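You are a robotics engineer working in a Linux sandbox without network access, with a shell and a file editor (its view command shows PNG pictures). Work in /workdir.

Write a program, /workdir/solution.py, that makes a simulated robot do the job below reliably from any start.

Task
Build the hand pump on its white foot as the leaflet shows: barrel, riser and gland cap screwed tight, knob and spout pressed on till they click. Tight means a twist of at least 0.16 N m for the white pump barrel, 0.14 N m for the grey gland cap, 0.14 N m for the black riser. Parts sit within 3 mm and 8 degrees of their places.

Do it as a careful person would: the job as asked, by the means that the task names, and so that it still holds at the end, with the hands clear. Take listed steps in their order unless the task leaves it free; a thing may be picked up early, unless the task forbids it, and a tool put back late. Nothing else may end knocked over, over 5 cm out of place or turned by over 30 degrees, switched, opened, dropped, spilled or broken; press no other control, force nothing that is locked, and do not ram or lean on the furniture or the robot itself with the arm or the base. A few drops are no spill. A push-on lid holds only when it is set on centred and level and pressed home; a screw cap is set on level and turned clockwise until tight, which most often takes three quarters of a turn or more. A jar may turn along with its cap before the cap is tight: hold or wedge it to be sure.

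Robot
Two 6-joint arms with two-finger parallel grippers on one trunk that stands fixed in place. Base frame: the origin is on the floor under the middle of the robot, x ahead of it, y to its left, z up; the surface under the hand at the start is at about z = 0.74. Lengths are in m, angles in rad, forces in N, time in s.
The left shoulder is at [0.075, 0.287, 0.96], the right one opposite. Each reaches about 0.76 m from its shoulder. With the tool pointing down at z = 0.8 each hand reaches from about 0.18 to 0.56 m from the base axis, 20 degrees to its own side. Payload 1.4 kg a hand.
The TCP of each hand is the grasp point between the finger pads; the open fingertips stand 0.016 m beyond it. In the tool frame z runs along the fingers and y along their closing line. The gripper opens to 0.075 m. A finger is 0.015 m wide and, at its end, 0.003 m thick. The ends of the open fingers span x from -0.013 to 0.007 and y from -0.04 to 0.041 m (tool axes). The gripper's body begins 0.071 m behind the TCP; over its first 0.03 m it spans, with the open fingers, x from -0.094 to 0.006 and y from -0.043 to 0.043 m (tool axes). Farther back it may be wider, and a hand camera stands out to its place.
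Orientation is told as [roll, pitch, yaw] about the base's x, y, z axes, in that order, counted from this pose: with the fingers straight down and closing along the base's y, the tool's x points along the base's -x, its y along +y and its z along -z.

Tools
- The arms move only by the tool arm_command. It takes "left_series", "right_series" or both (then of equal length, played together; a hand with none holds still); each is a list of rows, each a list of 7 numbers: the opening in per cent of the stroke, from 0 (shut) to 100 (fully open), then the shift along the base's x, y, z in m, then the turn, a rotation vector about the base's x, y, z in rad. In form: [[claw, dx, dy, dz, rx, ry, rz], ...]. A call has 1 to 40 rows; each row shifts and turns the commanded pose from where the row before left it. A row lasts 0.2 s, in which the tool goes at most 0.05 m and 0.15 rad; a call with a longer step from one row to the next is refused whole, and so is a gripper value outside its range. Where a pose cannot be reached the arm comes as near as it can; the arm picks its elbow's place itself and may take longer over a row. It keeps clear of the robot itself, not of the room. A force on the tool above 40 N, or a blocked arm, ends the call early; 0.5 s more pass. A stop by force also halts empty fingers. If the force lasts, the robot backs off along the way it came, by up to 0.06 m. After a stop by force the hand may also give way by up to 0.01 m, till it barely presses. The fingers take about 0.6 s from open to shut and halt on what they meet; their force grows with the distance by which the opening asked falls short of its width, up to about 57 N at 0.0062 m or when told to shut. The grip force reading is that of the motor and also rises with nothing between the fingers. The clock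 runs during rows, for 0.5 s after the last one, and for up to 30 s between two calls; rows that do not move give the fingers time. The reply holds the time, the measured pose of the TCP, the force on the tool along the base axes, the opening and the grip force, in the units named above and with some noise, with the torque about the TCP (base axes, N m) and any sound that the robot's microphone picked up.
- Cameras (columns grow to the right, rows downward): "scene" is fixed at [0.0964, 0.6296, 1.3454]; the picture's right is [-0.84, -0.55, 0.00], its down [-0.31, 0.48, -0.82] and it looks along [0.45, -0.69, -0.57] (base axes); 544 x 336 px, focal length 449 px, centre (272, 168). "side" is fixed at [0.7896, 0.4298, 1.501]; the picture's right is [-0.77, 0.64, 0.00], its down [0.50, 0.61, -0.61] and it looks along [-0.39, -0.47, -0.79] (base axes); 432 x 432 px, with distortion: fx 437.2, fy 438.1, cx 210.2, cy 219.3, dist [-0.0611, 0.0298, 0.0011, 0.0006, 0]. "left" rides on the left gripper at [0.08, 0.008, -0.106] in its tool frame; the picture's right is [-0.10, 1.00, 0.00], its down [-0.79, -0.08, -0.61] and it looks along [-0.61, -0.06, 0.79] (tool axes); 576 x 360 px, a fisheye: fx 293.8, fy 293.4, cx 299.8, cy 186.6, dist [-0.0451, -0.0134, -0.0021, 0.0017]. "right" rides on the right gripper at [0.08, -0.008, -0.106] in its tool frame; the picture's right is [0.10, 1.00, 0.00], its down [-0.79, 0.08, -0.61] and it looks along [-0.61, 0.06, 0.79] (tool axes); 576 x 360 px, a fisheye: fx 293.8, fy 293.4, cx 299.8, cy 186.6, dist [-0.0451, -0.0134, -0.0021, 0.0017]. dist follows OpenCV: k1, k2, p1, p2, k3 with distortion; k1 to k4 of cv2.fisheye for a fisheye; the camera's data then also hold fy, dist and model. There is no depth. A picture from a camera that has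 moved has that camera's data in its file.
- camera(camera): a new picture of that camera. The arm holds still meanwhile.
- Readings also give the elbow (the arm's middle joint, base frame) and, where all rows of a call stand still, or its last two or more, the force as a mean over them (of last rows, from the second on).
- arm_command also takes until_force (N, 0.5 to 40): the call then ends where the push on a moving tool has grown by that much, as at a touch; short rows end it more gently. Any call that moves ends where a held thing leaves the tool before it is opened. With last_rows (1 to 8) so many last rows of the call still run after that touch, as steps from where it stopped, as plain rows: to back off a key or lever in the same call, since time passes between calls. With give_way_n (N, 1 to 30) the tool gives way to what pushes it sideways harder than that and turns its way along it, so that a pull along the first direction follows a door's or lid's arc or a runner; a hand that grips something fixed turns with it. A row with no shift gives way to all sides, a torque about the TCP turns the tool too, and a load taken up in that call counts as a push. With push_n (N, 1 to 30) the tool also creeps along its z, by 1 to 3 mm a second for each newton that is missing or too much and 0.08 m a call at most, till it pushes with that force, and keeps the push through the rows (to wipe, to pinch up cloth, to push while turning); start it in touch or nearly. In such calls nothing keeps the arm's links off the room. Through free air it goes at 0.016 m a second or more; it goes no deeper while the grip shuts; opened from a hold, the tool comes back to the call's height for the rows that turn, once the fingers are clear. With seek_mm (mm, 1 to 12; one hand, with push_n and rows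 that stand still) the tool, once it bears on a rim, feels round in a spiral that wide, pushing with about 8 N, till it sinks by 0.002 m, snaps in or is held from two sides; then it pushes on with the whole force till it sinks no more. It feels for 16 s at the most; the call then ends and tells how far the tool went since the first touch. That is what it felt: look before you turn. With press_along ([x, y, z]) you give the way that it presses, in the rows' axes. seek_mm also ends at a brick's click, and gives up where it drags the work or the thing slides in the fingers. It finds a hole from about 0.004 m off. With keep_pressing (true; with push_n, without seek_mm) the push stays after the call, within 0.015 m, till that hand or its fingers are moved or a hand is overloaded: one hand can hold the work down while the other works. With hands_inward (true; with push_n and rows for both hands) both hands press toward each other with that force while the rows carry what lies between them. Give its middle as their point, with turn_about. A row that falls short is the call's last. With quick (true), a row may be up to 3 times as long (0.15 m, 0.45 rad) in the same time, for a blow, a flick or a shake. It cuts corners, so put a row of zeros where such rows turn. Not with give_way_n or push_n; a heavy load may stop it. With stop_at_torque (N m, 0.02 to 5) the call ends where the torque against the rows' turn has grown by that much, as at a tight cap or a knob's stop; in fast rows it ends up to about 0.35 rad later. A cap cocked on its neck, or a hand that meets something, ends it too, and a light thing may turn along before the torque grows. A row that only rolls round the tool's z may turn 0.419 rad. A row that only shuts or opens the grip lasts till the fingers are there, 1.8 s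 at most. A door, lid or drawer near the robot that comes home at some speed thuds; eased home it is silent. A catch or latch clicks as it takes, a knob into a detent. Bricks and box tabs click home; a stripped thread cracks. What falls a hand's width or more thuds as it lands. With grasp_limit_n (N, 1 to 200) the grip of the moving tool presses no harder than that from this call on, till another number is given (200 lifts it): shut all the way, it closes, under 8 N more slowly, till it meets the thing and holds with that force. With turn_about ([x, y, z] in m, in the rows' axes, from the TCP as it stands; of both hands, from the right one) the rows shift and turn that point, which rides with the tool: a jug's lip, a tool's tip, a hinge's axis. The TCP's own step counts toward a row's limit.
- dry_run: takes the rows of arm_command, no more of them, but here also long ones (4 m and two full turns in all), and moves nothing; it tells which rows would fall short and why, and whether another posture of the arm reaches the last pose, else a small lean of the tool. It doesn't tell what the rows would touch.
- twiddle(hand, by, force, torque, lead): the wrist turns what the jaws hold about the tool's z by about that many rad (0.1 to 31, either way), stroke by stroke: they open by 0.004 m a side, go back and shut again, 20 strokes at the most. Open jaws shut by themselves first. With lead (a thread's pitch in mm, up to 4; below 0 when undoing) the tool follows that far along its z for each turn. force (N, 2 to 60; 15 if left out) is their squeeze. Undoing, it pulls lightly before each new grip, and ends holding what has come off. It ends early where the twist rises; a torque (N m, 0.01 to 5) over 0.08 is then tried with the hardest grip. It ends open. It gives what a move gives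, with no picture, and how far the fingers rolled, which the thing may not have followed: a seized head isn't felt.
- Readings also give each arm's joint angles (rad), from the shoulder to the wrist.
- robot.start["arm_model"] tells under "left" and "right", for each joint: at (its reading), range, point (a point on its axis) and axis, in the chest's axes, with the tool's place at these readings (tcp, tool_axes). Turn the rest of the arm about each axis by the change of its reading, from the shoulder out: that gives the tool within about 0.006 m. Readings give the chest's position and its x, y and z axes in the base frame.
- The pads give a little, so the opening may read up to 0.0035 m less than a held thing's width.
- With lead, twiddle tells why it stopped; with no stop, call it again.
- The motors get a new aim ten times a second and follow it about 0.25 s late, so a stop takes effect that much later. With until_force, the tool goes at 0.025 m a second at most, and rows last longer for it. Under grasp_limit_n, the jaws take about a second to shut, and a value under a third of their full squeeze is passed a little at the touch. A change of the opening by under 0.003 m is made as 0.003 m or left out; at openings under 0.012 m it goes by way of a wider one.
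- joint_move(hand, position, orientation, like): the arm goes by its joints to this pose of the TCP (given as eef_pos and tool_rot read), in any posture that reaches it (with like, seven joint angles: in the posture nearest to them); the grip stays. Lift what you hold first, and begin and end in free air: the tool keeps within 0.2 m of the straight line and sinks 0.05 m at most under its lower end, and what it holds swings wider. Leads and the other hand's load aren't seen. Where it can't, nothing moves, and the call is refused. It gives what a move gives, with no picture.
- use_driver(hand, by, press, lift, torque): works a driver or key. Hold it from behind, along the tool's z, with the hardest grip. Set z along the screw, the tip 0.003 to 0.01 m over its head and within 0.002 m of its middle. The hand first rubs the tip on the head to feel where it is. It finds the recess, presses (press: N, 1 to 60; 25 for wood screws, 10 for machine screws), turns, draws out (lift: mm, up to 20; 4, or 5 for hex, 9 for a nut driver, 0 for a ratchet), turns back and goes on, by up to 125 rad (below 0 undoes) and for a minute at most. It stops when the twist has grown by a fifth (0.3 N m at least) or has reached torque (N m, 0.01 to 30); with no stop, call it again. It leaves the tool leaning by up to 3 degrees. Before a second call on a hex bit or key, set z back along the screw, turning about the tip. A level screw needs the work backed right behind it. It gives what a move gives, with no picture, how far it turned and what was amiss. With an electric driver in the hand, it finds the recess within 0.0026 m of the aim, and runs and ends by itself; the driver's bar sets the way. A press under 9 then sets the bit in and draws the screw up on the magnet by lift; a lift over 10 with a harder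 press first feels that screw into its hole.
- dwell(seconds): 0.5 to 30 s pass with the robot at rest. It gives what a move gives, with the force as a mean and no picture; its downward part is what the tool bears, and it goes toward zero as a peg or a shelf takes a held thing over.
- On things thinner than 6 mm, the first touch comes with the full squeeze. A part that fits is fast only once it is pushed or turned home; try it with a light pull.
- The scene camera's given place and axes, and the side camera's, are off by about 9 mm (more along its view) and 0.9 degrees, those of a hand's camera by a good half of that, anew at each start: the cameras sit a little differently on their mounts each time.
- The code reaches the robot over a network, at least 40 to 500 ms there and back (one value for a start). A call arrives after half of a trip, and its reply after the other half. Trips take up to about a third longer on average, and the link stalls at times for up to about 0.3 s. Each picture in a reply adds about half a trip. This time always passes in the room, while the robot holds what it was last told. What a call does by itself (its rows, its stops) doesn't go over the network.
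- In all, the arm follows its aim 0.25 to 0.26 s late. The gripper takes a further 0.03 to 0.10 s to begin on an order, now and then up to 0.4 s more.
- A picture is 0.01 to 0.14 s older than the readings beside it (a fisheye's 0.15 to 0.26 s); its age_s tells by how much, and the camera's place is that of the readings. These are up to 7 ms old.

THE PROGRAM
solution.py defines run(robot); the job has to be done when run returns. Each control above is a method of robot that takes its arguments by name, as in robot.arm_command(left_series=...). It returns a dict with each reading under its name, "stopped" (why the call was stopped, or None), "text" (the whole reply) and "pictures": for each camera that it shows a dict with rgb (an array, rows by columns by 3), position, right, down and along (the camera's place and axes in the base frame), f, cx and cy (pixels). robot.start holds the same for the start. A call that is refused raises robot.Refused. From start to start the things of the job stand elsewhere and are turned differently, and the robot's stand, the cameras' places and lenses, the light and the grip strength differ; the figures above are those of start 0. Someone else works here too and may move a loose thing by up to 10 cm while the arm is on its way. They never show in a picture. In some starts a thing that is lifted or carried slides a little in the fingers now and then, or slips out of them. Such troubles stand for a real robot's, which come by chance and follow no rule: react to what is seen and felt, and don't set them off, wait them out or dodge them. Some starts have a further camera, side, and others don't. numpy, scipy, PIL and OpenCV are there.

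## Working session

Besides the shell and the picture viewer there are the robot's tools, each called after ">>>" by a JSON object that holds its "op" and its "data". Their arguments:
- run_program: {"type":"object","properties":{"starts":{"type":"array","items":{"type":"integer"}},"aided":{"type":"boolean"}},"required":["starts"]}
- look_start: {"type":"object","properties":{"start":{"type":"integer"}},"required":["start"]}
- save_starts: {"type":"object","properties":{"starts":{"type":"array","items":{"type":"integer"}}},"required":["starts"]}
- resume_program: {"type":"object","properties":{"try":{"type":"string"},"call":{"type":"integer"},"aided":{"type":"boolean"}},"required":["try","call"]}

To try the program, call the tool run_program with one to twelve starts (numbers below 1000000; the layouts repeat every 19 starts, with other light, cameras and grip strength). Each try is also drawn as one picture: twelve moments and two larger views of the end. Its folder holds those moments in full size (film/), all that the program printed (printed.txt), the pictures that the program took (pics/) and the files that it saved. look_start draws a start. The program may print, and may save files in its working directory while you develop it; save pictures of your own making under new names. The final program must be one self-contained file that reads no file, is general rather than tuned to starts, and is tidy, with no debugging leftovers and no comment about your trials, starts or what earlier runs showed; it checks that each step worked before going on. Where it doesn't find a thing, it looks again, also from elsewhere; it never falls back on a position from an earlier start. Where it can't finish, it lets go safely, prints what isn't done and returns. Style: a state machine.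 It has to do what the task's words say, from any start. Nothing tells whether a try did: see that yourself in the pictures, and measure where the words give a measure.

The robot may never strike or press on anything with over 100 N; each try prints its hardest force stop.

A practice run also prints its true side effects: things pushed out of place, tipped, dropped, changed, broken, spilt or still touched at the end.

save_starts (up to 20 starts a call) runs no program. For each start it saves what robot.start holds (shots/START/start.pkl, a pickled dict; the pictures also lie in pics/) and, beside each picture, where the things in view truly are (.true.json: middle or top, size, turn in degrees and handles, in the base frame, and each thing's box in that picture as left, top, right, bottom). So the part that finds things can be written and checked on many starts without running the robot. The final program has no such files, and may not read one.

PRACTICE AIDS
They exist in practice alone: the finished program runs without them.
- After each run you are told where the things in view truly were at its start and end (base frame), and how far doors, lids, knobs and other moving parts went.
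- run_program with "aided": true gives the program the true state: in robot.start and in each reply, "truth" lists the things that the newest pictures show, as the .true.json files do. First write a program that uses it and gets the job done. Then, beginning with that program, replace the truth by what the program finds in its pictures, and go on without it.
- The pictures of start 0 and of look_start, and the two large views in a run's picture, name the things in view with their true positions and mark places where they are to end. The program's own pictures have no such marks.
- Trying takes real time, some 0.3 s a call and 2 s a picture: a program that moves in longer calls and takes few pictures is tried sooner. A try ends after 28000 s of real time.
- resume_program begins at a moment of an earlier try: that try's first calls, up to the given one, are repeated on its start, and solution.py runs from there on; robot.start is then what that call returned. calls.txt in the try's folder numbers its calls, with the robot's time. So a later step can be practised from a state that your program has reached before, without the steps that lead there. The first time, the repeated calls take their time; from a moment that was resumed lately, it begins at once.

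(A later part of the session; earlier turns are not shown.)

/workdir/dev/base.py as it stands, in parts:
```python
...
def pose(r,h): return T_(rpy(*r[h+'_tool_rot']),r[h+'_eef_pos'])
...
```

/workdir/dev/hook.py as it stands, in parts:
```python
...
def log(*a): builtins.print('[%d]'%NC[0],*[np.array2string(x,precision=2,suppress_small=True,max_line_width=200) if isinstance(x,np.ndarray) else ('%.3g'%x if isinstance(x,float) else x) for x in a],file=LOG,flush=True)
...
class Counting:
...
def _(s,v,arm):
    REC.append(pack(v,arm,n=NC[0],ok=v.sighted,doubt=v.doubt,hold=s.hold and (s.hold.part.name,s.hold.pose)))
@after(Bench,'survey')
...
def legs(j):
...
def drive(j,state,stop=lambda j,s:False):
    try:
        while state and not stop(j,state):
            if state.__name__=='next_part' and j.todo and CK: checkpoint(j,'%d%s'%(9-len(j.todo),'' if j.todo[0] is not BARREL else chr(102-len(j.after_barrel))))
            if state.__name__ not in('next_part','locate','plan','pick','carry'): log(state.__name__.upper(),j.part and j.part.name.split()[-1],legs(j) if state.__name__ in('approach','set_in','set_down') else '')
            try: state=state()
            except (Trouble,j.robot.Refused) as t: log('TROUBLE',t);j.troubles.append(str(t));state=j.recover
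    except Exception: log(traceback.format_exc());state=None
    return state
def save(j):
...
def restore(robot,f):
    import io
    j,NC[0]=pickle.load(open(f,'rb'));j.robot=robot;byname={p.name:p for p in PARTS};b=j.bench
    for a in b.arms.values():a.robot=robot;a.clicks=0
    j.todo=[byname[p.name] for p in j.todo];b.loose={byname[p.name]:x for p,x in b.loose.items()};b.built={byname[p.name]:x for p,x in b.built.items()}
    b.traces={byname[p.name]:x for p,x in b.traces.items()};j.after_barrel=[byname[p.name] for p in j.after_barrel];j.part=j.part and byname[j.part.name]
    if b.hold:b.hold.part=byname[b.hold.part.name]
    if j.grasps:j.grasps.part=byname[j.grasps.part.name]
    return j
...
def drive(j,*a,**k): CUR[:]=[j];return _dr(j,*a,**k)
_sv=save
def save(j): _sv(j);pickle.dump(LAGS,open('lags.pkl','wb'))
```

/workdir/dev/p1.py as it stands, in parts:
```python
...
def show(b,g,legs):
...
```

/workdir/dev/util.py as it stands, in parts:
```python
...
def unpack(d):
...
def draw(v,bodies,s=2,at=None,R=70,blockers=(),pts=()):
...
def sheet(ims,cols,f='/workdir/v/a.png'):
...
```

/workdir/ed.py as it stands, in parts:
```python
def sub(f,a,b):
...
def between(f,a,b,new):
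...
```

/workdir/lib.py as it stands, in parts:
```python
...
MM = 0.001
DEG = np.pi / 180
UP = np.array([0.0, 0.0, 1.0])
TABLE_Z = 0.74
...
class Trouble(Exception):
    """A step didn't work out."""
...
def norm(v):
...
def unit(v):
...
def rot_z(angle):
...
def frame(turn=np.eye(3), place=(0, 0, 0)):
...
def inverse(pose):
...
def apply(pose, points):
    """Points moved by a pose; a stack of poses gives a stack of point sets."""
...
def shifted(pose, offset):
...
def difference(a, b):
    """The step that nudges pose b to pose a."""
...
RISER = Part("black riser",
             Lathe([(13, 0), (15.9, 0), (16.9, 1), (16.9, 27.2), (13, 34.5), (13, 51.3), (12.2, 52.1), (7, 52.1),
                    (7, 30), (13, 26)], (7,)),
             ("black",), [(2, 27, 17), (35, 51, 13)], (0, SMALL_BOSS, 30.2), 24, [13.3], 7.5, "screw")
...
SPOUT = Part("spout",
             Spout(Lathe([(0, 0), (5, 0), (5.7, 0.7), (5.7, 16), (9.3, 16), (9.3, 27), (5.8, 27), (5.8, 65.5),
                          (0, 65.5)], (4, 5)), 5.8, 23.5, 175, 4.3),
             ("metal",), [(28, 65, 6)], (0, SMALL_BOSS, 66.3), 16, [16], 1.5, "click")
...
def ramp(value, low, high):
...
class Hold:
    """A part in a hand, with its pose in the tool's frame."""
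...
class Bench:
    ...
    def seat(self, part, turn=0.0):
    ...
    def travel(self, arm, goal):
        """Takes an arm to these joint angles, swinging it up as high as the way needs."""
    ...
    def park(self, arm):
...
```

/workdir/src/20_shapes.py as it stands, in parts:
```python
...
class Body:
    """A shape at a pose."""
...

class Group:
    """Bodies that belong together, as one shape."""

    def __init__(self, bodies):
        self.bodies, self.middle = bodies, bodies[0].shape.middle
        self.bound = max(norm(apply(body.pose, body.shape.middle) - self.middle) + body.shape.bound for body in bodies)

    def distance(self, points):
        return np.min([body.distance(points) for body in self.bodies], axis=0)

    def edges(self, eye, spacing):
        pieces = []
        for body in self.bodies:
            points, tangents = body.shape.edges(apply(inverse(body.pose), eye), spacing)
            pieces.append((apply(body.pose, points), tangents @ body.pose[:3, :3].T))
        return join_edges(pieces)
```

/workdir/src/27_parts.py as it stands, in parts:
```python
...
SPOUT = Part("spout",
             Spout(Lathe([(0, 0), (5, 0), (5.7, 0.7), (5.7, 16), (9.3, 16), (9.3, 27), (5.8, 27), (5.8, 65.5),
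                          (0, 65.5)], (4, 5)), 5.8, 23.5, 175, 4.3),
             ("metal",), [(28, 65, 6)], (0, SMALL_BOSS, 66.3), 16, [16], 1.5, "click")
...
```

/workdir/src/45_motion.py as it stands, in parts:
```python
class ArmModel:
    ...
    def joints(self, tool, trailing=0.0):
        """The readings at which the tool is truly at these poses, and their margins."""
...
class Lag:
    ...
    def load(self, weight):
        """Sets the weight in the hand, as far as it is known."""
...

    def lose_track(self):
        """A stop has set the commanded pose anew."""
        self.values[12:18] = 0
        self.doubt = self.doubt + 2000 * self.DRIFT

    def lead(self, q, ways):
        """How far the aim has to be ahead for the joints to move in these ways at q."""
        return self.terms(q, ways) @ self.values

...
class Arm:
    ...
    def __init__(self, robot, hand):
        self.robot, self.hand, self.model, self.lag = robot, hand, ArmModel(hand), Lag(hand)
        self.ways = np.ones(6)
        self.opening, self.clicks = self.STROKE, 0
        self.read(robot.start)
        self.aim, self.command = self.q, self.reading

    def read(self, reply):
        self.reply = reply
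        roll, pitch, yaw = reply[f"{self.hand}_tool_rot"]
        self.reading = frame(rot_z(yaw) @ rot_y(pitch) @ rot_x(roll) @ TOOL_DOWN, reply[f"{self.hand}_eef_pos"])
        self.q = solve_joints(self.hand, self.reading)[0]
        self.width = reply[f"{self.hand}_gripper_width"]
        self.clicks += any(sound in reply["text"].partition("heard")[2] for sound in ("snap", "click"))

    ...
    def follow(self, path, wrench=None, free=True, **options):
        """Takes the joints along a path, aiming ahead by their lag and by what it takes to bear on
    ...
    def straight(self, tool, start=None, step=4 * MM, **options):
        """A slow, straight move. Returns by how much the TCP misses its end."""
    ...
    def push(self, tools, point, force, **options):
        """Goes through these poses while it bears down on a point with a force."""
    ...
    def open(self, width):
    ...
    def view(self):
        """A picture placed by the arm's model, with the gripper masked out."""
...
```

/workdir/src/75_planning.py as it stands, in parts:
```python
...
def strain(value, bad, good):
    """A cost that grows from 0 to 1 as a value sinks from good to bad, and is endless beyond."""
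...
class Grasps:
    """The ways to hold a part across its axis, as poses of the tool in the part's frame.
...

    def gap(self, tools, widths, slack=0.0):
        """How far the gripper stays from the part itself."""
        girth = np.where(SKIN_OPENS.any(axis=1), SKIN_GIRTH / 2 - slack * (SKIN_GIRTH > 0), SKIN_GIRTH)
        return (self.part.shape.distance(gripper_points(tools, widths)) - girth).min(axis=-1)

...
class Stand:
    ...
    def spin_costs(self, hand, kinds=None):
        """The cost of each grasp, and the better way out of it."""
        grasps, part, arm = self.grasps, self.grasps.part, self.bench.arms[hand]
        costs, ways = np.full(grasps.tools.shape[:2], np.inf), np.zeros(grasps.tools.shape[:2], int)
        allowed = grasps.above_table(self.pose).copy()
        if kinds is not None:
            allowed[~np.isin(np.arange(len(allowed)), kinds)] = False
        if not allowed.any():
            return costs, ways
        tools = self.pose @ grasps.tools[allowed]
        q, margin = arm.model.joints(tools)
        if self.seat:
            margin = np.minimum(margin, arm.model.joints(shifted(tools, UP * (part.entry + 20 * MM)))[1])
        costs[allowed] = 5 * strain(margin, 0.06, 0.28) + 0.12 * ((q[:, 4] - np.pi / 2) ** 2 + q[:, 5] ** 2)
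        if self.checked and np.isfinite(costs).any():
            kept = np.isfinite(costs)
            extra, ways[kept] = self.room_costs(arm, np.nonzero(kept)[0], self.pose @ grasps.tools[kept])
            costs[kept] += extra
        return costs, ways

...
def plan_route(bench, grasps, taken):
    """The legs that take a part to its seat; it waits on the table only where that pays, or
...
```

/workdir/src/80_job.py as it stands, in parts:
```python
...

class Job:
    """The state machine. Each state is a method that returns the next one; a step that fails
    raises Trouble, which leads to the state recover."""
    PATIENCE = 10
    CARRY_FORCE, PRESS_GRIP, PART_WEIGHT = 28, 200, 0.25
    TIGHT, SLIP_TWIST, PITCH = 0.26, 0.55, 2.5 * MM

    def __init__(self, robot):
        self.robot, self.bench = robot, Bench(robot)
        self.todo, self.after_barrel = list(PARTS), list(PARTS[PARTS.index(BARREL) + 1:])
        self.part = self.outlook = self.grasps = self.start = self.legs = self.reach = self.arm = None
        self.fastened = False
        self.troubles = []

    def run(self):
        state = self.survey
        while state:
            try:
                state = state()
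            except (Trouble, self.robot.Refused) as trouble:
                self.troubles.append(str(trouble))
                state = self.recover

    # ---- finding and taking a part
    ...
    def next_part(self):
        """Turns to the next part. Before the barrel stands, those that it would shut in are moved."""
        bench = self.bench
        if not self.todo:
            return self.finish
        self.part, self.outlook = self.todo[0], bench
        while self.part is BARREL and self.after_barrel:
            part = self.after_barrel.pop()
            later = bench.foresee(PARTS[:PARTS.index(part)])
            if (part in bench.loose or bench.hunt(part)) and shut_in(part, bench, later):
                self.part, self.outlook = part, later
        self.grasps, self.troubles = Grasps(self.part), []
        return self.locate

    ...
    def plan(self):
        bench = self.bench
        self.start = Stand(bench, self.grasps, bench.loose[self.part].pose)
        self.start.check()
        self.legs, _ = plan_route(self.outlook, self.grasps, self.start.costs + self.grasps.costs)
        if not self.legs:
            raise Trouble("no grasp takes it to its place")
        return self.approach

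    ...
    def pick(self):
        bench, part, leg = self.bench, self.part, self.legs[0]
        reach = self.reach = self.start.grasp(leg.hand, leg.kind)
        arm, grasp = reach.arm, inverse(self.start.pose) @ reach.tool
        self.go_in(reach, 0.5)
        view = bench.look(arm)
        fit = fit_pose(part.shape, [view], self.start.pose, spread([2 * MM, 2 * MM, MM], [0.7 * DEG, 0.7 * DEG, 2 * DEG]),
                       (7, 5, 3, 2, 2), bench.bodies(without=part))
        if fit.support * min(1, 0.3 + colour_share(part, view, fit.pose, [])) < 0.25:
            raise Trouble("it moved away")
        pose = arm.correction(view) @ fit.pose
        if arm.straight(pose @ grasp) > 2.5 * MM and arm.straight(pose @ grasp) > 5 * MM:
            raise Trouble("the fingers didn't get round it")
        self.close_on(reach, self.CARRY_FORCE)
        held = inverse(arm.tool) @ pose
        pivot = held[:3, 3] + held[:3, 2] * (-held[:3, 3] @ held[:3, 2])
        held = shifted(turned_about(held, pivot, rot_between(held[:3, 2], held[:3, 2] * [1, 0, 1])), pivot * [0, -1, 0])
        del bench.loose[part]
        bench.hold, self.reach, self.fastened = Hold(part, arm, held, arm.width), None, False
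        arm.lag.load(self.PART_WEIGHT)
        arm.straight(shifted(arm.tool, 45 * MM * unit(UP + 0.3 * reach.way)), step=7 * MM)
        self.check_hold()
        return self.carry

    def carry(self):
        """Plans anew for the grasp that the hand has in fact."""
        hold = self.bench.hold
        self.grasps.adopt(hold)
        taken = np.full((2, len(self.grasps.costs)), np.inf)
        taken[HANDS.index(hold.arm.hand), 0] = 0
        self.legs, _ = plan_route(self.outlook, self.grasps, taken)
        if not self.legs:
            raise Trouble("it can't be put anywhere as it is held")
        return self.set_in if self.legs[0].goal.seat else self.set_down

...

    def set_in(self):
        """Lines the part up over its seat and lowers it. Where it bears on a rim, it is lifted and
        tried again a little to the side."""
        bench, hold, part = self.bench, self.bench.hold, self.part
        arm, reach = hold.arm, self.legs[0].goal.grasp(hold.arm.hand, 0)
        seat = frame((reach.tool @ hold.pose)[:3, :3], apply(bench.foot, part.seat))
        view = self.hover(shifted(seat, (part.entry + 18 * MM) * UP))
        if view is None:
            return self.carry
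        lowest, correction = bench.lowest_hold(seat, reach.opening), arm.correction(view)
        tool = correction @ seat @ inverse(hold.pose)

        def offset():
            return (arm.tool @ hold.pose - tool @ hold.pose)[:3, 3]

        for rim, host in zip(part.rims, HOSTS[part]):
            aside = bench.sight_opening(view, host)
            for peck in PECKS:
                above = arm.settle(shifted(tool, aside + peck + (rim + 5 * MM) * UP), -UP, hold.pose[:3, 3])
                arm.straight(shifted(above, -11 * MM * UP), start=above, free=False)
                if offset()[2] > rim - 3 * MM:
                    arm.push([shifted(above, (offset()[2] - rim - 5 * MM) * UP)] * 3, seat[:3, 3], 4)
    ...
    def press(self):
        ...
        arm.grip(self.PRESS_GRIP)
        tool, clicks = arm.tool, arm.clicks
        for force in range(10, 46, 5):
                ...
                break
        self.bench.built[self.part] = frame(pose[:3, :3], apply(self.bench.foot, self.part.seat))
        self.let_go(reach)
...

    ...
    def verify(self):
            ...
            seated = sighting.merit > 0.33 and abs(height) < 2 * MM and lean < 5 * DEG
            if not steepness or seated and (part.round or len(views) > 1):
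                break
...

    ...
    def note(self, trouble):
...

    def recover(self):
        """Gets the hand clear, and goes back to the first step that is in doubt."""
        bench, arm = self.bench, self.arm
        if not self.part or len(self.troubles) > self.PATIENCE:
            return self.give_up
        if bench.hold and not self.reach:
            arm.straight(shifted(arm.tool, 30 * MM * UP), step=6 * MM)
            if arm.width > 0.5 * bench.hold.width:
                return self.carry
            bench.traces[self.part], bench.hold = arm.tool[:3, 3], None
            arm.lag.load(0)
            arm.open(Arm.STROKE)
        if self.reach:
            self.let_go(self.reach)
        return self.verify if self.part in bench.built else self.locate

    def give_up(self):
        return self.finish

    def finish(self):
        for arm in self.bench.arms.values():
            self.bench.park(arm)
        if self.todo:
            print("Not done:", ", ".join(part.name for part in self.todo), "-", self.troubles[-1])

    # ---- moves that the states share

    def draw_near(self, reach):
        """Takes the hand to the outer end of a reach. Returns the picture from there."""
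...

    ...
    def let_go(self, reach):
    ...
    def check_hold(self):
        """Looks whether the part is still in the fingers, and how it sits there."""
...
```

View /workdir/v/a.png

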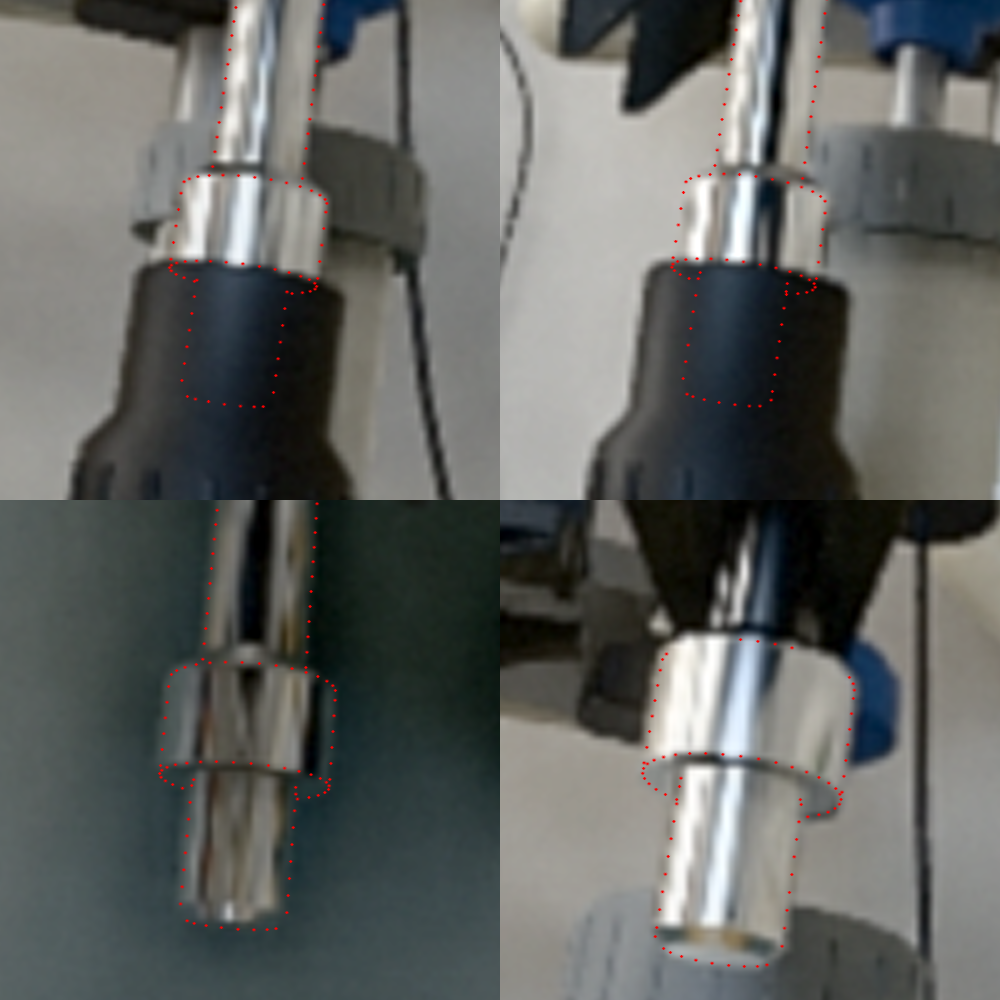

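```bash
cd /workdir; cat > e.py <<'E'
from ed import *
between('20_shapes.py','\n\nclass Group','','')
P='27_parts.py'
sub(P,'(9.3, 16), (9.3, 27), (5.8, 27), (5.8, 65.5),','(9.4, 16), (9.4, 27), (5.9, 27), (5.9, 65.5),')
sub(P,'(4, 5)), 5.8, 23.5','(4, 5)), 5.9, 23.5')
M='45_motion.py'
between(M,'    def lose_track','    def lead','')
sub(M,'''                self.aim, self.command = self.q, self.reading
                self.lag.lose_track()
                return False
        self.aim = path[-1]
        return True
''','''                self.anchor()
                return False
        self.aim = path[-1]
        return True

    def anchor(self):
        """Makes the pose that the arm has the commanded one, as a stop leaves that in doubt."""
        self.aim, self.command = self.q, self.reading
        position, orientation, like = (list(self.reply[f"{self.hand}_{name}"]) for name in ("eef_pos", "tool_rot", "joint angles"))
        self.read(self.robot.joint_move(hand=self.hand, position=position, orientation=orientation, like=like))
''')
sub(M,'''self.clicks += any(''','''self.clicked |= any(''')
sub(M,'''self.opening, self.clicks = self.STROKE, 0''','''self.opening, self.clicked = self.STROKE, False''')
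sub('75_planning.py','''        costs[allowed] = 5 * strain(margin, 0.06, 0.28) + 0.12 * ((q[:, 4] - np.pi / 2) ** 2 + q[:, 5] ** 2)
''','''        aside = abs(q[:, 4] - np.pi / 2)
        costs[allowed] = 5 * strain(margin, 0.06, 0.28) + 0.12 * (aside ** 2 + q[:, 5] ** 2) + ramp(aside, 0.9, 1.4) ** 2
''')
J='80_job.py'
between(J,'PECKS =','class Job','''# Offsets at which to try a hole, along and across the camera's line of sight.
PECKS = MM * np.array([(0, 0), (0, 0), (2, 0), (-2, 0), (4, 0), (-4, 0), (1, 1.5), (-1, -1.5), (1, -1.5), (-1, 1.5),
                       (3, 1.3), (-3, -1.3), (3, -1.3), (-3, 1.3), (6, 0), (-6, 0)])


''')
sub(J,'''        self.part = self.outlook = self.grasps = self.start = self.legs = self.reach = self.arm = None
        self.fastened = False
        self.troubles = []
''','''        self.part = self.outlook = self.grasps = self.start = self.legs = self.arm = None
        self.taken = self.reach = None  # the reach that took the part; the one that the fingers are in
        self.fastened = False
        self.troubles, self.plans = [], 0
''')
sub(J,'''                state = self.recover
''','''                state = self.recover if len(self.troubles) < self.PATIENCE + 5 else None
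        if self.todo:
            print(f"Not done: {', '.join(part.name for part in self.todo)}. Last trouble: {self.troubles[-1]}.")
''')
sub(J,'self.grasps, self.troubles = Grasps(self.part), []','self.grasps, self.troubles, self.plans, self.legs = Grasps(self.part), [], 0, []')
sub(J,'''        self.legs, _ = plan_route(self.outlook, self.grasps, self.start.costs + self.grasps.costs)
        if not self.legs:
''','''        if not self.route(self.start.costs + self.grasps.costs):
''')
sub(J,'''        self.legs, _ = plan_route(self.outlook, self.grasps, taken)
        if not self.legs:
            raise Trouble("it can't be put anywhere as it is held")
''','''        if not self.route(taken):
            self.note("it can't be put anywhere as it is held")
            return self.put_back
''')
sub(J,'''        bench.hold, self.reach, self.fastened = Hold(part, arm, held, arm.width), None, False
''','''        bench.hold, self.taken, self.reach = Hold(part, arm, held, arm.width), reach, None
        self.fastened = arm.clicked = False
''')
sub(J,'''    def set_in(self):''','''    def put_back(self):
        """Lowers the part where it was taken, however it sits in the fingers now."""
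        bench, hold, reach = self.bench, self.bench.hold, self.taken
        lowest = apply(reach.tool @ hold.pose, hold.part.skin)[:, 2].min()
        tool = shifted(reach.tool, max(0, TABLE_Z - lowest) * UP)
        bench.travel(hold.arm, hold.arm.model.joints(shifted(tool, 40 * MM * UP))[0])
        hold.arm.straight(tool, free=False)
        bench.traces[hold.part] = tool[:3, 3]
        self.let_go(reach)
        return self.recover

    def set_in(self):''')
sub(J,'''        tool = correction @ seat @ inverse(hold.pose)
''','''        tool = correction @ seat @ inverse(hold.pose)
        sight = unit((seat[:3, 3] - view.eye) * [1, 1, 0])
''')
sub(J,'for peck in PECKS:','for peck in PECKS @ [sight, np.cross(UP, sight)]:')
between(J,'        tool, clicks = arm.tool','        self.bench.built[self.part] = frame','''        tool = arm.tool
        for force in range(10, 46, 5):
            arm.push([tool] * 2, pose[:3, 3], force)
            if arm.clicked or arm.reply[f"{arm.hand}_force"][2] > self.HOME_FORCE:
                self.fastened = True
                break
''')
sub(J,'CARRY_FORCE, PRESS_GRIP, PART_WEIGHT = 28, 200, 0.25','CARRY_FORCE, PRESS_GRIP, HOME_FORCE, PART_WEIGHT = 28, 200, 33, 0.25')
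sub(J,'''            if not steepness or seated and (part.round or len(views) > 1):''','''            if not steepness or seated and len(views) > 1:''')
between(J,'    def recover(self)','    # ---- moves that','''    def recover(self):
        """Gets the hand clear, and goes back to the first step that is in doubt. When patience is
        at an end, the part is laid down and the work ends."""
        bench, arm, reach = self.bench, self.arm, self.reach
        patient = self.part and len(self.troubles) <= self.PATIENCE
        if self.legs:
            self.grasps.shun(self.legs[0].kind)
        if reach:
            self.let_go(reach)
        elif bench.hold:
            arm.follow([arm.q], free=False, hold=4)
            if arm.width > 0.5 * bench.hold.width:
                arm.straight(shifted(arm.tool, 25 * MM * UP), step=6 * MM)
                self.check_hold()
                return self.carry if patient and len(self.troubles) % 3 else self.put_back
            bench.traces[self.part], bench.hold = arm.tool[:3, 3], None
            arm.lag.load(0)
            arm.open(self.taken.opening)
        if not patient:
            return self.finish
        return self.verify if self.part in bench.built else self.locate

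    def finish(self):
        for arm in self.bench.arms.values():
            self.bench.park(arm)

''')
sub(J,'''    def draw_near(''','''    def route(self, taken):
        """Plans the legs, given what each grasp costs to begin with. Returns whether there are any."""
        self.plans += 1
        if self.plans > 4 * self.PATIENCE:
            raise Trouble("it doesn't get any nearer to its place")
        self.legs = plan_route(self.outlook, self.grasps, taken)[0]
        return bool(self.legs)

    def draw_near(''')
sub('75_planning.py','''    def gap(self''','''    def shun(self, kind):
        """Makes a kind of grasp that went wrong dearer, and those like it."""
        steps = difference(self.tools[:, 0], self.tools[kind, 0])
        self.costs += 0.6 * ((norm(steps[:, :3]) < 8 * MM) & (norm(steps[:, 3:]) < 12 * DEG))

    def gap(self''')
H='/workdir/dev/hook.py'
sub(H,";a.clicks=0","")
sub(H,"j.troubles.append(str(t));state=j.recover","j.troubles.append(str(t));state=j.recover if len(j.troubles)<15 else None")
sub(H,"hold=s.hold and (s.hold.part.name,s.hold.pose)))","hold=s.hold and (s.hold.part.name,s.hold.pose),things={**{p.name:x.pose for p,x in s.loose.items()},**{p.name:x for p,x in s.built.items()}}))")
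sub(H,"def save(j): _sv(j);","def save(j): log('END todo',len(j.todo));_sv(j);")
E
python e.py && python build.py && cat > solution.py <<'E'
import sys;sys.path.insert(0,'/workdir/dev')
from hook import *
def run(robot):
    j=Job(Counting(robot));drive(j,j.survey,lambda j,s:len(j.troubles)>4);save(j)
E
cp solution.py dev/whole.py
cat > dev/sm.py <<'E'
# sm.py run...: short digest of the logs
import sys,glob,re
for r in sys.argv[1:]:
  for f in sorted(glob.glob('/workdir/runs/%s*/log.txt'%r)):
    o=[];pk=0;st=0;L=open(f).read().split('\n')
    for l in L:
        m=re.match(r'\[(\d+)\] +(.*)',l)
        if not m:
            if l.strip(): o.append('\n   !'+l[:150])
            continue
        n,t=m.groups();t=re.sub(' +',' ',t)
        if t.startswith('in '): pk+=1;continue
        if t.startswith('tw'): st+=1;continue
        if pk and t.split()[0].isupper() and not t.startswith(('STOP','SOUND')): o.append('p%d'%pk);pk=0
        if st and t.split()[0].isupper(): o.append('s%d'%st);st=0
        if t.startswith('foot'): o.append(' '.join(x[1:] for x in t.split()[3:] if x.startswith('0.')))
        elif t.startswith('CK'): o.append('#'+t[3:])
        elif t.startswith(('TROUBLE','NOTE')): o.append('[%s %s]'%(n,t.split(' ',1)[1][:28]))
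        elif t.startswith('SET_DOWN'): o.append('dn') if o[-1]!='dn' else 0
        elif t.startswith(('PUT_BACK','SWIVEL')): o.append(t.split()[0].lower())
        elif t.startswith('hunt'): o.append('hunt:'+' '.join(t.split('[')[0].split()[-2:]))
        elif t.startswith('STOP'): o.append('<%s %s>'%(n,t.split('):')[-1][:22].strip())) if 'blocked' not in t else o.append('b')
        elif t.startswith('SOUND'): o.append('*'+t.split()[-1])
        elif t.startswith(('END','Trace')): o.append(t[:60])
    print(f.split('/')[-2],' '.join(o))
E
python -c "import lib"
```

```text
(no output)
```

>>> {"op": "run_program", "data": {"starts": [1,2,3,4,5,6]}}

```text
start 1: the program ran to its end; ended at 200 s after 80 calls; force stops 0; side effects: none; picture: runs/030_start1/film.png
truly, at the start (base frame, m): green strainer middle [0.468, 0.392, 0.751], turned -128.0 degrees; red inlet valve middle [0.42, -0.138, 0.751], turned 165.0 degrees; yellow outlet valve middle [0.438, 0.038, 0.751], turned 149.0 degrees; pump plunger middle [0.573, 0.293, 0.782], turned -99.0 degrees; white pump barrel middle [0.731, 0.104, 0.764], turned -118.0 degrees; black riser middle [0.603, -0.034, 0.757], turned -84.0 degrees; grey gland cap middle [0.472, 0.313, 0.749], turned -79.0 degrees; blue pump knob middle [0.471, 0.174, 0.753], turned -28.0 degrees; swivel spout middle [0.485, 0.121, 0.748], turned 32.0 degrees; blue blade fuse middle [0.485, -0.395, 0.754], turned -90.0 degrees; red blade fuse middle [0.485, -0.347, 0.754], turned -90.0 degrees; orange blade fuse middle [0.485, -0.443, 0.754], turned -90.0 degrees; black dust cap middle [0.505, -0.265, 0.75], turned -90.0 degrees; round charger middle [0.585, -0.27, 0.757], turned -90.0 degrees; switch panel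 fascia middle [0.62, -0.48, 0.782], turned -90.0 degrees; battery voltmeter middle [0.66, -0.27, 0.754], turned -90.0 degrees
truly, at the end (base frame, m): green strainer middle [0.59, 0.17, 0.781], turned -157.0 degrees; red inlet valve middle [0.42, -0.138, 0.751], turned 165.0 degrees; yellow outlet valve middle [0.438, 0.038, 0.751], turned 149.0 degrees; pump plunger middle [0.573, 0.293, 0.782], turned -99.0 degrees; white pump barrel middle [0.731, 0.104, 0.764], turned -118.0 degrees; black riser middle [0.603, -0.034, 0.757], turned -84.0 degrees; grey gland cap middle [0.472, 0.313, 0.749], turned -79.0 degrees; blue pump knob middle [0.471, 0.174, 0.753], turned -28.0 degrees; swivel spout middle [0.485, 0.121, 0.748], turned 32.0 degrees; blue blade fuse middle [0.485, -0.395, 0.754], turned -90.0 degrees; red blade fuse middle [0.485, -0.347, 0.754], turned -90.0 degrees; orange blade fuse middle [0.485, -0.443, 0.754], turned -90.0 degrees; black dust cap middle [0.505, -0.265, 0.75], turned -90.0 degrees; leaflet middle [0.917, 0.071, 0.873], turned -87.0 degrees; round charger middle [0.585, -0.27, 0.757], turned -90.0 degrees; switch panel fascia middle [0.62, -0.48, 0.782], turned -90.0 degrees

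start 2: the program ran to its end; ended at 440 s after 162 calls; force stops 0; side effects: none; picture: runs/030_start2/film.png
truly, at the start (base frame, m): green strainer middle [0.589, 0.021, 0.751], turned 178.0 degrees; red inlet valve middle [0.538, -0.233, 0.751], turned 53.0 degrees; yellow outlet valve middle [0.297, -0.117, 0.751], turned 31.0 degrees; pump plunger middle [0.687, -0.165, 0.782], turned 155.0 degrees; white pump barrel middle [0.384, -0.055, 0.764], turned -128.0 degrees; black riser middle [0.394, -0.253, 0.757], turned -149.0 degrees; grey gland cap middle [0.527, 0.049, 0.749], turned -46.0 degrees; blue pump knob middle [0.659, 0.086, 0.753], turned 115.0 degrees; swivel spout middle [0.427, -0.345, 0.748], turned 101.0 degrees; black dust cap middle [0.134, -0.368, 0.75], turned -135.0 degrees; round charger middle [0.187, -0.428, 0.757], turned -135.0 degrees; battery voltmeter middle [0.24, -0.481, 0.754], turned -135.0 degrees; leaflet middle [0.626, -0.448, 0.873], turned -129.0 degrees
truly, at the end (base frame, m): green strainer middle [0.502, -0.12, 0.781], turned 160.0 degrees; red inlet valve middle [0.502, -0.119, 0.79], turned 87.0 degrees; yellow outlet valve middle [0.442, -0.18, 0.782], turned -2.0 degrees; pump plunger middle [0.687, -0.165, 0.782], turned 155.0 degrees; white pump barrel middle [0.384, -0.055, 0.764], turned -128.0 degrees; black riser middle [0.394, -0.253, 0.757], turned -149.0 degrees; grey gland cap middle [0.516, 0.103, 0.749], turned -43.0 degrees; blue pump knob middle [0.659, 0.086, 0.753], turned 115.0 degrees; swivel spout middle [0.427, -0.345, 0.748], turned 101.0 degrees; black dust cap middle [0.134, -0.368, 0.75], turned -135.0 degrees; round charger middle [0.187, -0.428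, 0.757], turned -135.0 degrees; battery voltmeter middle [0.24, -0.481, 0.754], turned -135.0 degrees; blue blade fuse middle [0.028, -0.445, 0.754], turned -135.0 degrees

start 3: the program ran to its end; ended at 1973 s after 785 calls; force stops 0; side effects: none; picture: runs/030_start3/film.png
truly, at the start (base frame, m): green strainer middle [0.376, -0.067, 0.751], turned 143.0 degrees; red inlet valve middle [0.589, -0.035, 0.751], turned -145.0 degrees; yellow outlet valve middle [0.343, 0.118, 0.751], turned -17.0 degrees; pump plunger middle [0.424, 0.274, 0.782], turned -138.0 degrees; white pump barrel middle [0.523, 0.273, 0.764], turned -102.0 degrees; black riser middle [0.641, 0.043, 0.757], turned 151.0 degrees; grey gland cap middle [0.442, 0.174, 0.749], turned 51.0 degrees; blue pump knob middle [0.452, 0.334, 0.753], turned 0.0 degrees; swivel spout middle [0.522, -0.178, 0.748], turned 179.0 degrees; red blade fuse middle [0.385, -0.447, 0.754], turned -90.0 degrees; blue blade fuse middle [0.385, -0.495, 0.754], turned -90.0 degrees; black dust cap middle [0.405, -0.365, 0.75], turned -90.0 degrees; orange blade fuse middle [0.385, -0.543, 0.754], turned -90.0 degrees; round charger middle [0.485, -0.37, 0.757], turned -90.0 degrees; switch panel fascia middle [0.52, -0.58, 0.782], turned -90.0 degrees; battery voltmeter middle [0.56, -0.37, 0.754], turned -90.0 degrees
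truly, at the end (base frame, m): green strainer middle [0.49, 0.07, 0.781], turned 172.0 degrees; red inlet valve middle [0.489, 0.069, 0.79], turned -131.0 degrees; yellow outlet valve middle [0.49, -0.015, 0.782], turned -49.0 degrees; pump plunger middle [0.49, 0.07, 0.853], turned -169.0 degrees; white pump barrel middle [0.49, 0.07, 0.813], turned 152.0 degrees; black riser middle [0.49, -0.015, 0.796], turned -151.0 degrees; grey gland cap middle [0.49, 0.07, 0.852], turned 37.0 degrees; blue pump knob middle [0.49, 0.07, 0.896], turned -31.0 degrees; swivel spout middle [0.469, -0.02, 0.854], turned -76.0 degrees; leaflet middle [0.799, 0.024, 0.873], turned -91.0 degrees; round charger middle [0.485, -0.37, 0.757], turned -90.0 degrees; black dust cap middle [0.405, -0.365, 0.75], turned -90.0 degrees; battery voltmeter middle [0.56, -0.37, 0.754], turned -90.0 degrees; cable cleat middle [0.12, 0.691, 1.209], turned -70.0 degrees

start 4: the program ran to its end; ended at 2177 s after 820 calls; force stops 0; side effects: pump spout is still touched; picture: runs/030_start4/film.png
truly, at the start (base frame, m): green strainer middle [0.442, -0.293, 0.751], turned -146.0 degrees; red inlet valve middle [0.443, 0.001, 0.751], turned -95.0 degrees; yellow outlet valve middle [0.498, 0.075, 0.751], turned -94.0 degrees; pump plunger middle [0.565, 0.147, 0.782], turned 143.0 degrees; white pump barrel middle [0.745, 0.23, 0.764], turned 174.0 degrees; black riser middle [0.433, -0.195, 0.757], turned 48.0 degrees; grey gland cap middle [0.452, -0.058, 0.749], turned 177.0 degrees; blue pump knob middle [0.498, 0.158, 0.753], turned 85.0 degrees; swivel spout middle [0.508, -0.305, 0.748], turned -54.0 degrees; red blade fuse middle [0.485, -0.497, 0.754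], turned -90.0 degrees; blue blade fuse middle [0.485, -0.545, 0.754], turned -90.0 degrees; orange blade fuse middle [0.485, -0.593, 0.754], turned -90.0 degrees; black dust cap middle [0.505, -0.415, 0.75], turned -90.0 degrees; round charger middle [0.585, -0.42, 0.757], turned -90.0 degrees; switch panel fascia middle [0.62, -0.63, 0.782], turned -90.0 degrees
truly, at the end (base frame, m): green strainer middle [0.59, 0.019, 0.781], turned -118.0 degrees; red inlet valve middle [0.59, 0.018, 0.79], turned -81.0 degrees; yellow outlet valve middle [0.589, -0.065, 0.782], turned -96.0 degrees; pump plunger middle [0.59, 0.02, 0.853], turned 123.0 degrees; white pump barrel middle [0.59, 0.02, 0.813], turned -119.0 degrees; black riser middle [0.59, -0.065, 0.796], turned -158.0 degrees; grey gland cap middle [0.59, 0.02, 0.852], turned 172.0 degrees; blue pump knob middle [0.59, 0.02, 0.896], turned 68.0 degrees; swivel spout middle [0.595, -0.044, 0.854], turned 167.0 degrees; leaflet middle [0.895, -0.031, 0.873], turned -92.0 degrees; round charger middle [0.585, -0.42, 0.757], turned -90.0 degrees; black dust cap middle [0.505, -0.415, 0.75], turned -90.0 degrees; battery voltmeter middle [0.66, -0.42, 0.754], turned -90.0 degrees

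start 5: the program ran to its end; ended at 378 s after 141 calls; force stops 0; side effects: none; picture: runs/030_start5/film.png
truly, at the start (base frame, m): green strainer middle [0.536, -0.17, 0.751], turned 66.0 degrees; red inlet valve middle [0.394, -0.018, 0.751], turned 79.0 degrees; yellow outlet valve middle [0.469, 0.024, 0.748], turned 83.0 degrees; pump plunger middle [0.649, 0.034, 0.782], turned -49.0 degrees; white pump barrel middle [0.55, 0.175, 0.764], turned 131.0 degrees; black riser middle [0.44, -0.095, 0.757], turned 7.0 degrees; grey gland cap middle [0.446, 0.169, 0.749], turned 3.0 degrees; blue pump knob middle [0.675, 0.219, 0.753], turned 36.0 degrees; swivel spout middle [0.616, -0.317, 0.748], turned 53.0 degrees
truly, at the end (base frame, m): green strainer middle [0.54, 0.02, 0.781], turned 80.0 degrees; red inlet valve middle [0.54, 0.02, 0.79], turned 92.0 degrees; yellow outlet valve middle [0.54, -0.065, 0.782], turned 175.0 degrees; pump plunger middle [0.649, 0.034, 0.782], turned -49.0 degrees; white pump barrel middle [0.55, 0.175, 0.764], turned 131.0 degrees; black riser middle [0.44, -0.095, 0.757], turned 7.0 degrees; grey gland cap middle [0.446, 0.169, 0.749], turned 3.0 degrees; blue pump knob middle [0.675, 0.219, 0.753], turned 36.0 degrees; swivel spout middle [0.616, -0.317, 0.748], turned 53.0 degrees; black dust cap middle [0.455, -0.415, 0.75], turned -90.0 degrees; red blade fuse middle [0.435, -0.497, 0.754], turned -90.0 degrees; blue blade fuse middle [0.435, -0.545, 0.754], turned -90.0 degrees; round charger middle [0.535, -0.42, 0.757], turned -90.0 degrees; orange blade fuse middle [0.435, -0.593, 0.754], turned -90.0 degrees; battery voltmeter middle [0.61, -0.42, 0.754], turned -90.0 degrees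; leaflet middle [0.802, -0.117, 0.873], turned -89.0 degrees

start 6: the program ran to its end; ended at 1809 s after 792 calls; force stops 0; side effects: none; picture: runs/030_start6/film.png
truly, at the start (base frame, m): green strainer middle [0.385, 0.028, 0.751], turned -105.0 degrees; red inlet valve middle [0.552, -0.107, 0.751], turned -162.0 degrees; yellow outlet valve middle [0.445, -0.232, 0.751], turned -90.0 degrees; pump plunger middle [0.359, 0.13, 0.782], turned 154.0 degrees; white pump barrel middle [0.473, 0.287, 0.764], turned -138.0 degrees; black riser middle [0.609, 0.002, 0.757], turned -104.0 degrees; grey gland cap middle [0.593, 0.195, 0.749], turned -146.0 degrees; blue pump knob middle [0.377, 0.21, 0.753], turned -162.0 degrees; swivel spout middle [0.448, -0.07, 0.748], turned 151.0 degrees; blue blade fuse middle [0.385, -0.445, 0.754], turned -90.0 degrees; red blade fuse middle [0.385, -0.397, 0.754], turned -90.0 degrees; orange blade fuse middle [0.385, -0.493, 0.754], turned -90.0 degrees; black dust cap middle [0.405, -0.315, 0.75], turned -90.0 degrees; round charger middle [0.485, -0.32, 0.757], turned -90.0 degrees; switch panel fascia middle [0.52, -0.53, 0.782], turned -90.0 degrees; battery voltmeter middle [0.56, -0.32, 0.754], turned -90.0 degrees
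truly, at the end (base frame, m): yellow outlet valve middle [0.49, 0.035, 0.782], turned -61.0 degrees; pump plunger middle [0.491, 0.12, 0.853], turned 166.0 degrees; white pump barrel middle [0.49, 0.12, 0.813], turned 75.0 degrees; black riser middle [0.49, 0.035, 0.796], turned 140.0 degrees; grey gland cap middle [0.49, 0.12, 0.852], turned -177.0 degrees; blue pump knob middle [0.491, 0.12, 0.896], turned -180.0 degrees; swivel spout middle [0.47, 0.024, 0.855], turned -62.0 degrees; red blade fuse middle [0.385, -0.397, 0.754], turned -90.0 degrees; blue blade fuse middle [0.385, -0.445, 0.754], turned -90.0 degrees; black dust cap middle [0.405, -0.315, 0.75], turned -90.0 degrees; orange blade fuse middle [0.385, -0.493, 0.754], turned -90.0 degrees; round charger middle [0.485, -0.32, 0.757], turned -90.0 degrees; leaflet middle [0.796, 0.127, 0.873], turned -97.0 degrees; switch panel fascia middle [0.52, -0.53, 0.782], turned -90.0 degrees; battery voltmeter middle [0.56, -0.32, 0.754], turned -90.0 degrees
```

```bash
cd /workdir; python dev/sm.py 030
```

```text
030_start1 .77 .75 .84 .81 .77 .69 .70 .65 .56 #0 p1 #1 [80 no grasp takes it to its pla] [80 no grasp takes it to its pla] [80 no grasp takes it to its pla] [80 no grasp takes it to its pla] [80 no grasp takes it to its pla] END todo 8
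030_start2 .75 .80 .76 .78 .73 .66 .65 .63 #0 p1 #1 p1 #2 p1 #3a <161 STOP out of reach> [162 the arm was stopped on its w] [162 no grasp takes it to its pla] [162 no grasp takes it to its pla] [162 no grasp takes it to its pla] [162 no grasp takes it to its pla] END todo 6
030_start3 .75 .84 .74 .71 .78 .73 .74 .62 .50 #0 p1 #1 p1 #2 p1 #3a p1 s12 #4 dn p1 s12 #5 p1 #6 p4 s12 #7 p1 *snap #8 p1 *snap [723 it doesn't sit right] [740 it doesn't sit right] [756 it doesn't sit right] [771 it doesn't sit right] [785 it doesn't sit right] END todo 1
030_start4 .68 .85 .81 .83 .83 .70 .72 .63 #0 p1 #1 p1 #2 p1 #3a hunt:spout 0.61 dn p1 s13 #4 dn p1 s14 #5 p1 #6 p2 s14 #7 p1 b b *snap #8 dn p2 b *snap [783 it points aside] swivel s1 [799 it points aside] swivel [807 the fingers met something] [813 it points aside] swivel [820 the fingers met something] END todo 1
030_start5 .80 .84 .78 .81 .79 .66 .70 .58 #0 p1 #1 p1 #2 p1 #3a hunt:spout 0.57 [141 no grasp takes it to its pla] [141 no grasp takes it to its pla] [141 no grasp takes it to its pla] [141 no grasp takes it to its pla] [141 no grasp takes it to its pla] END todo 6
030_start6 .74 .80 .71 .83 .77 .72 .67 .69 #0 p1 #1 p1 #2 p1 #3a hunt:spout 0.45 p1 s12 #4 p1 s12 #5 p1 #6 p2 s12 #7 p1 *snap #8 p3 b b b b *snap [744 it points aside] swivel <756 the held thing left t> *pop s1 [757 the hand was stopped in a st] [763 it points aside] swivel s1 [784 it doesn't sit right] [792 the fingers met something] END todo 1
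```

```bash
cd /workdir; for s in 3 4 6; do echo "== $s"; sed -n '/CK 8/,$p' runs/030_start$s/log.txt | sed 's/  */ /g' | grep -v "settle\|push\|lowest" | cut -c1-110 | head -48; done
```

```text
== 3
[689] CK 8
[689] APPROACH spout |r t70 z37 ->seat
[699] grip 28 18.2 25.4
[701] hold 0.419 [-0.5 -1.1 1. 3.3 -2.4 -2.6] foot True
[701] SET_IN spout |r t72 z33 ->seat
[703] hold 0.586 [-0.2 -0.4 0.3 -2.5 0.4 -1. ] foot False
[703] opening [0.62 0.67]
[708] in [-2.4 1.3 76.8] [0.8 0.1]
[710] PRESS spout 
[711] grip 200 17.8 52.9
[715] SOUND heard: snap
[718] straight [ 0.6 -0.1 2.7]
[718] VERIFY spout 
[719] built 0.66 150 [-0.5 1.4 63.5] [ 0.7 -1. ] yaw -168
[721] built 0.64 279 [-0.3 1.1 63.4] [1. 0.] yaw -165
[723] built 0.60 413 [-0.1 0.9 63.5] [0.7 0.2] yaw -165
[723] NOTE it doesn't sit right
[723] PRESS spout 
[730] stroke right tilt 19 arc -15 w 12 op 35 z 121
[731] grip 200 10.6 52.9
[735] straight [ 2. -2.7 -0.6]
[735] VERIFY spout 
[736] built 0.60 97 [-0.4 -0.4 64.3] [1.6 1. ] yaw -165
[738] built 0.58 223 [ 0.2 0.1 61.8] [1.5 1.1] yaw -164
[740] built 0.58 340 [-0.1 0.5 61. ] [1.4 0.8] yaw -165
[740] NOTE it doesn't sit right
[740] PRESS spout 
[746] stroke right tilt 18 arc -15 w 12 op 35 z 119
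[747] grip 200 10.6 52.9
[751] straight [ 2.2 -2.2 -0.9]
[751] VERIFY spout 
[752] built 0.66 97 [-0. -0. 62.5] [1.8 0.9] yaw -165
[754] built 0.62 227 [ 0.6 0.5 61.8] [1.2 0.8] yaw -165
[756] built 0.63 340 [ 0.7 0.7 61.7] [1.2 0.7] yaw -165
[756] NOTE it doesn't sit right
[756] PRESS spout 
[761] stroke right tilt 19 arc -15 w 12 op 35 z 120
[762] grip 200 10.6 53.2
[766] straight [ 1.9 -2.9 -0.9]
[766] VERIFY spout 
[767] built 0.66 97 [-0.1 -0.2 65.3] [1.4 1. ] yaw -165
[769] built 0.61 226 [ 0.6 0.4 61.7] [1.2 0.9] yaw -165
[771] built 0.62 337 [ 0.7 0.5 61.5] [1.2 0.7] yaw -165
[771] NOTE it doesn't sit right
[771] PRESS spout 
[775] stroke right tilt 19 arc -15 w 12 op 35 z 119
[776] grip 200 10.6 53.6
[780] VERIFY spout 
== 4
[730] CK 8
[730] APPROACH spout |r t100 z63 ->93(0.43,-0.15) |r t90 z49 ->seat
[738] straight [-2.4 0.9 1.4]
[739] straight [-3. 0.7 1.2]
[740] grip 28 11.1 27.3
[741] straight [-1.4 -1.3 -2.3]
[742] hold 0.443 [-0.7 -0.5 -0.6 1.7 -0.8 1. ] foot False
[742] SET_DOWN spout |r t98 z61 ->93(0.43,-0.15) |r t90 z49 ->seat
[744] hold 0.538 [-0.8 -0.5 1.5 0.4 -0.7 0.9] foot True
[750] straight [-2.8 2.6 -2.4]
[750] APPROACH spout |r t90 z49 ->seat
[759] grip 28 11.1 25.6
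[760] straight [-1.6 -2.1 -1.4]
[761] hold 0.597 [-0.7 -1.3 1.3 -1.2 0.5 2.8] foot True
[761] SET_IN spout |r t90 z46 ->seat
[763] hold 0.68 [-0.1 0. 0.2 0.2 -0.1 0.2] foot False
[763] opening [-1.59 0.68]
[767] in [-1.2 1.5 80.1] [-0.1 0.1]
[770] in [-2.1 1.7 79. ] [ 0.2 -0.1]
[772] PRESS spout 
[773] grip 200 10.7 49.5
[776] STOP stopped in row 5 (right hand): the arm was blocked; the commanded pose is now the measured one
[776] SOUND heard: snap
[780] VERIFY spout 
[781] built 0.68 117 [ 0.2 1.1 67.5] [-0.1 -1.2] yaw 73
[783] built 0.65 248 [ 1.3 0.8 65.6] [-0.7 -1. ] yaw 75
[783] NOTE it points aside
[783] SWIVEL spout 
[787] straight [-2.5 4. -0.6]
[787] stroke right tilt 61 arc 75 w 12 op 35 z 107
[788] grip 28 14.6 24.3
[793] tw -6 -5 -10 -13 -13
[796] straight [ 9.8 -2.6 1. ]
[796] VERIFY spout 
[797] built 0.33 150 [ 0. 0. 66.3] [-0.7 -1. ] yaw 150
[799] built 0.34 279 [ 0. 0. 66.3] [-0.7 -1. ] yaw 150
[799] NOTE it points aside
[799] SWIVEL spout 
[807] straight [-13.9 8.9 10.3]
[807] TROUBLE the fingers met something
[807] RECOVER spout 
[810] straight [0. 4.2 2.6]
[810] VERIFY spout 
[811] built 0.49 118 [ 1.5 -1.3 65.1] [-1.7 1.1] yaw 154
[813] built 0.41 255 [ 0.8 -0.9 65. ] [-0.5 0.6] yaw 153
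[813] NOTE it points aside
[813] SWIVEL spout 
[820] straight [-16.9 6.3 14.5]
== 6
[696] CK 8
[696] APPROACH spout |r t90 z55 ->seat
[705] straight [-4.3 -0.6 2. ]
[706] straight [-4. -0.9 1.9]
[707] grip 28 10.9 26.1
[708] straight [-2.4 -0.8 -3.4]
[709] hold 0.453 [-0.4 0.5 -1.5 -2.4 -1.4 -1.4] foot True
[709] SET_IN spout |r t88 z52 ->seat
[711] hold 0.661 [-1. 0.9 1.6 3.2 0. -1. ] foot False
[711] opening [-0.83 0.63]
[717] in [ 0.1 0.9 81.3] [-0.1 -0.3]
[721] in [-1.5 1.4 80.3] [ 0.1 -0.3]
[724] in [-2.8 0.2 73.6] [1.2 1.3]
[726] PRESS spout 
[727] grip 200 10.7 48.8
[730] STOP stopped in row 4 (right hand): the arm was blocked; the commanded pose is now the measured one
[732] STOP stopped in row 9 (right hand): the arm was blocked; the commanded pose is now the measured one
[734] STOP stopped in row 10 (right hand): the arm was blocked; the commanded pose is now the measured one
[736] STOP stopped in row 10 (right hand): the arm was blocked; the commanded pose is now the measured one
[736] SOUND heard: snap
[740] VERIFY spout 
[741] built 0.71 121 [ 0.3 -0.6 67.4] [0.2 0.5] yaw -87
[744] built 0.68 240 [ 0.9 -0.8 66.1] [0.5 0.5] yaw -91
[744] NOTE it points aside
[744] SWIVEL spout 
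[751] stroke right tilt 30 arc -89 w 12 op 35 z 124
[752] grip 28 10.9 28
[756] STOP stopped in row 4 (right hand): the held thing left the tool; the commanded pose is now the measured
[756] SOUND heard: pop
[757] tw 134 143 148
[757] TROUBLE the hand was stopped in a stroke
[757] RECOVER spout 
[760] straight [-2.2 3.5 -3.2]
[760] VERIFY spout 
[761] built 0.44 166 [-1.4 -0.7 68.1] [2.2 0.8] yaw -92
[763] built 0.42 291 [-0.7 -0.3 67.8] [ 1.6 -0.5] yaw -96
[763] NOTE it points aside
[763] SWIVEL spout 
[769] stroke right tilt 30 arc -84 w 12 op 35 z 125
[770] grip 28 10.9 26.6
[776] tw 5 2 1 4 8 7
[779] straight [-0.9 2.7 -2.8]
[779] VERIFY spout 
[780] built 0.52 133 [-0.7 0.2 61.5] [ 2.3 -0.9] yaw -180
[782] built 0.45 266 [ 0.1 1.4 60. ] [ 2.1 -0.6] yaw -178
[784] built 0.45 380 [-0.1 2.1 60.7] [ 1.6 -1.8] yaw -178
[784] NOTE it doesn't sit right
[784] PRESS spout 
```

```bash
cd /workdir; cat > dev/t.py <<'E'
from util import *
foot,REC,built=pickle.load(open('/workdir/runs/030_start3/log.pkl','rb'));ims=[]
R={d['n']:d for d in REC}
P=foot@frame(rot_z(-165.5*DEG),SPOUT.seat)
for n in (719,721,723,736,738,740):
    d=R[n];v=unpack(d)
    ims.append(draw(v,[Body(SPOUT.shape,P)],2.2,apply(P,SPOUT.shape.middle),95,[Body(RISER.shape,built[RISER.name])]))
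sheet(ims,3)
E
python dev/t.py
```

```text
(no output)
```

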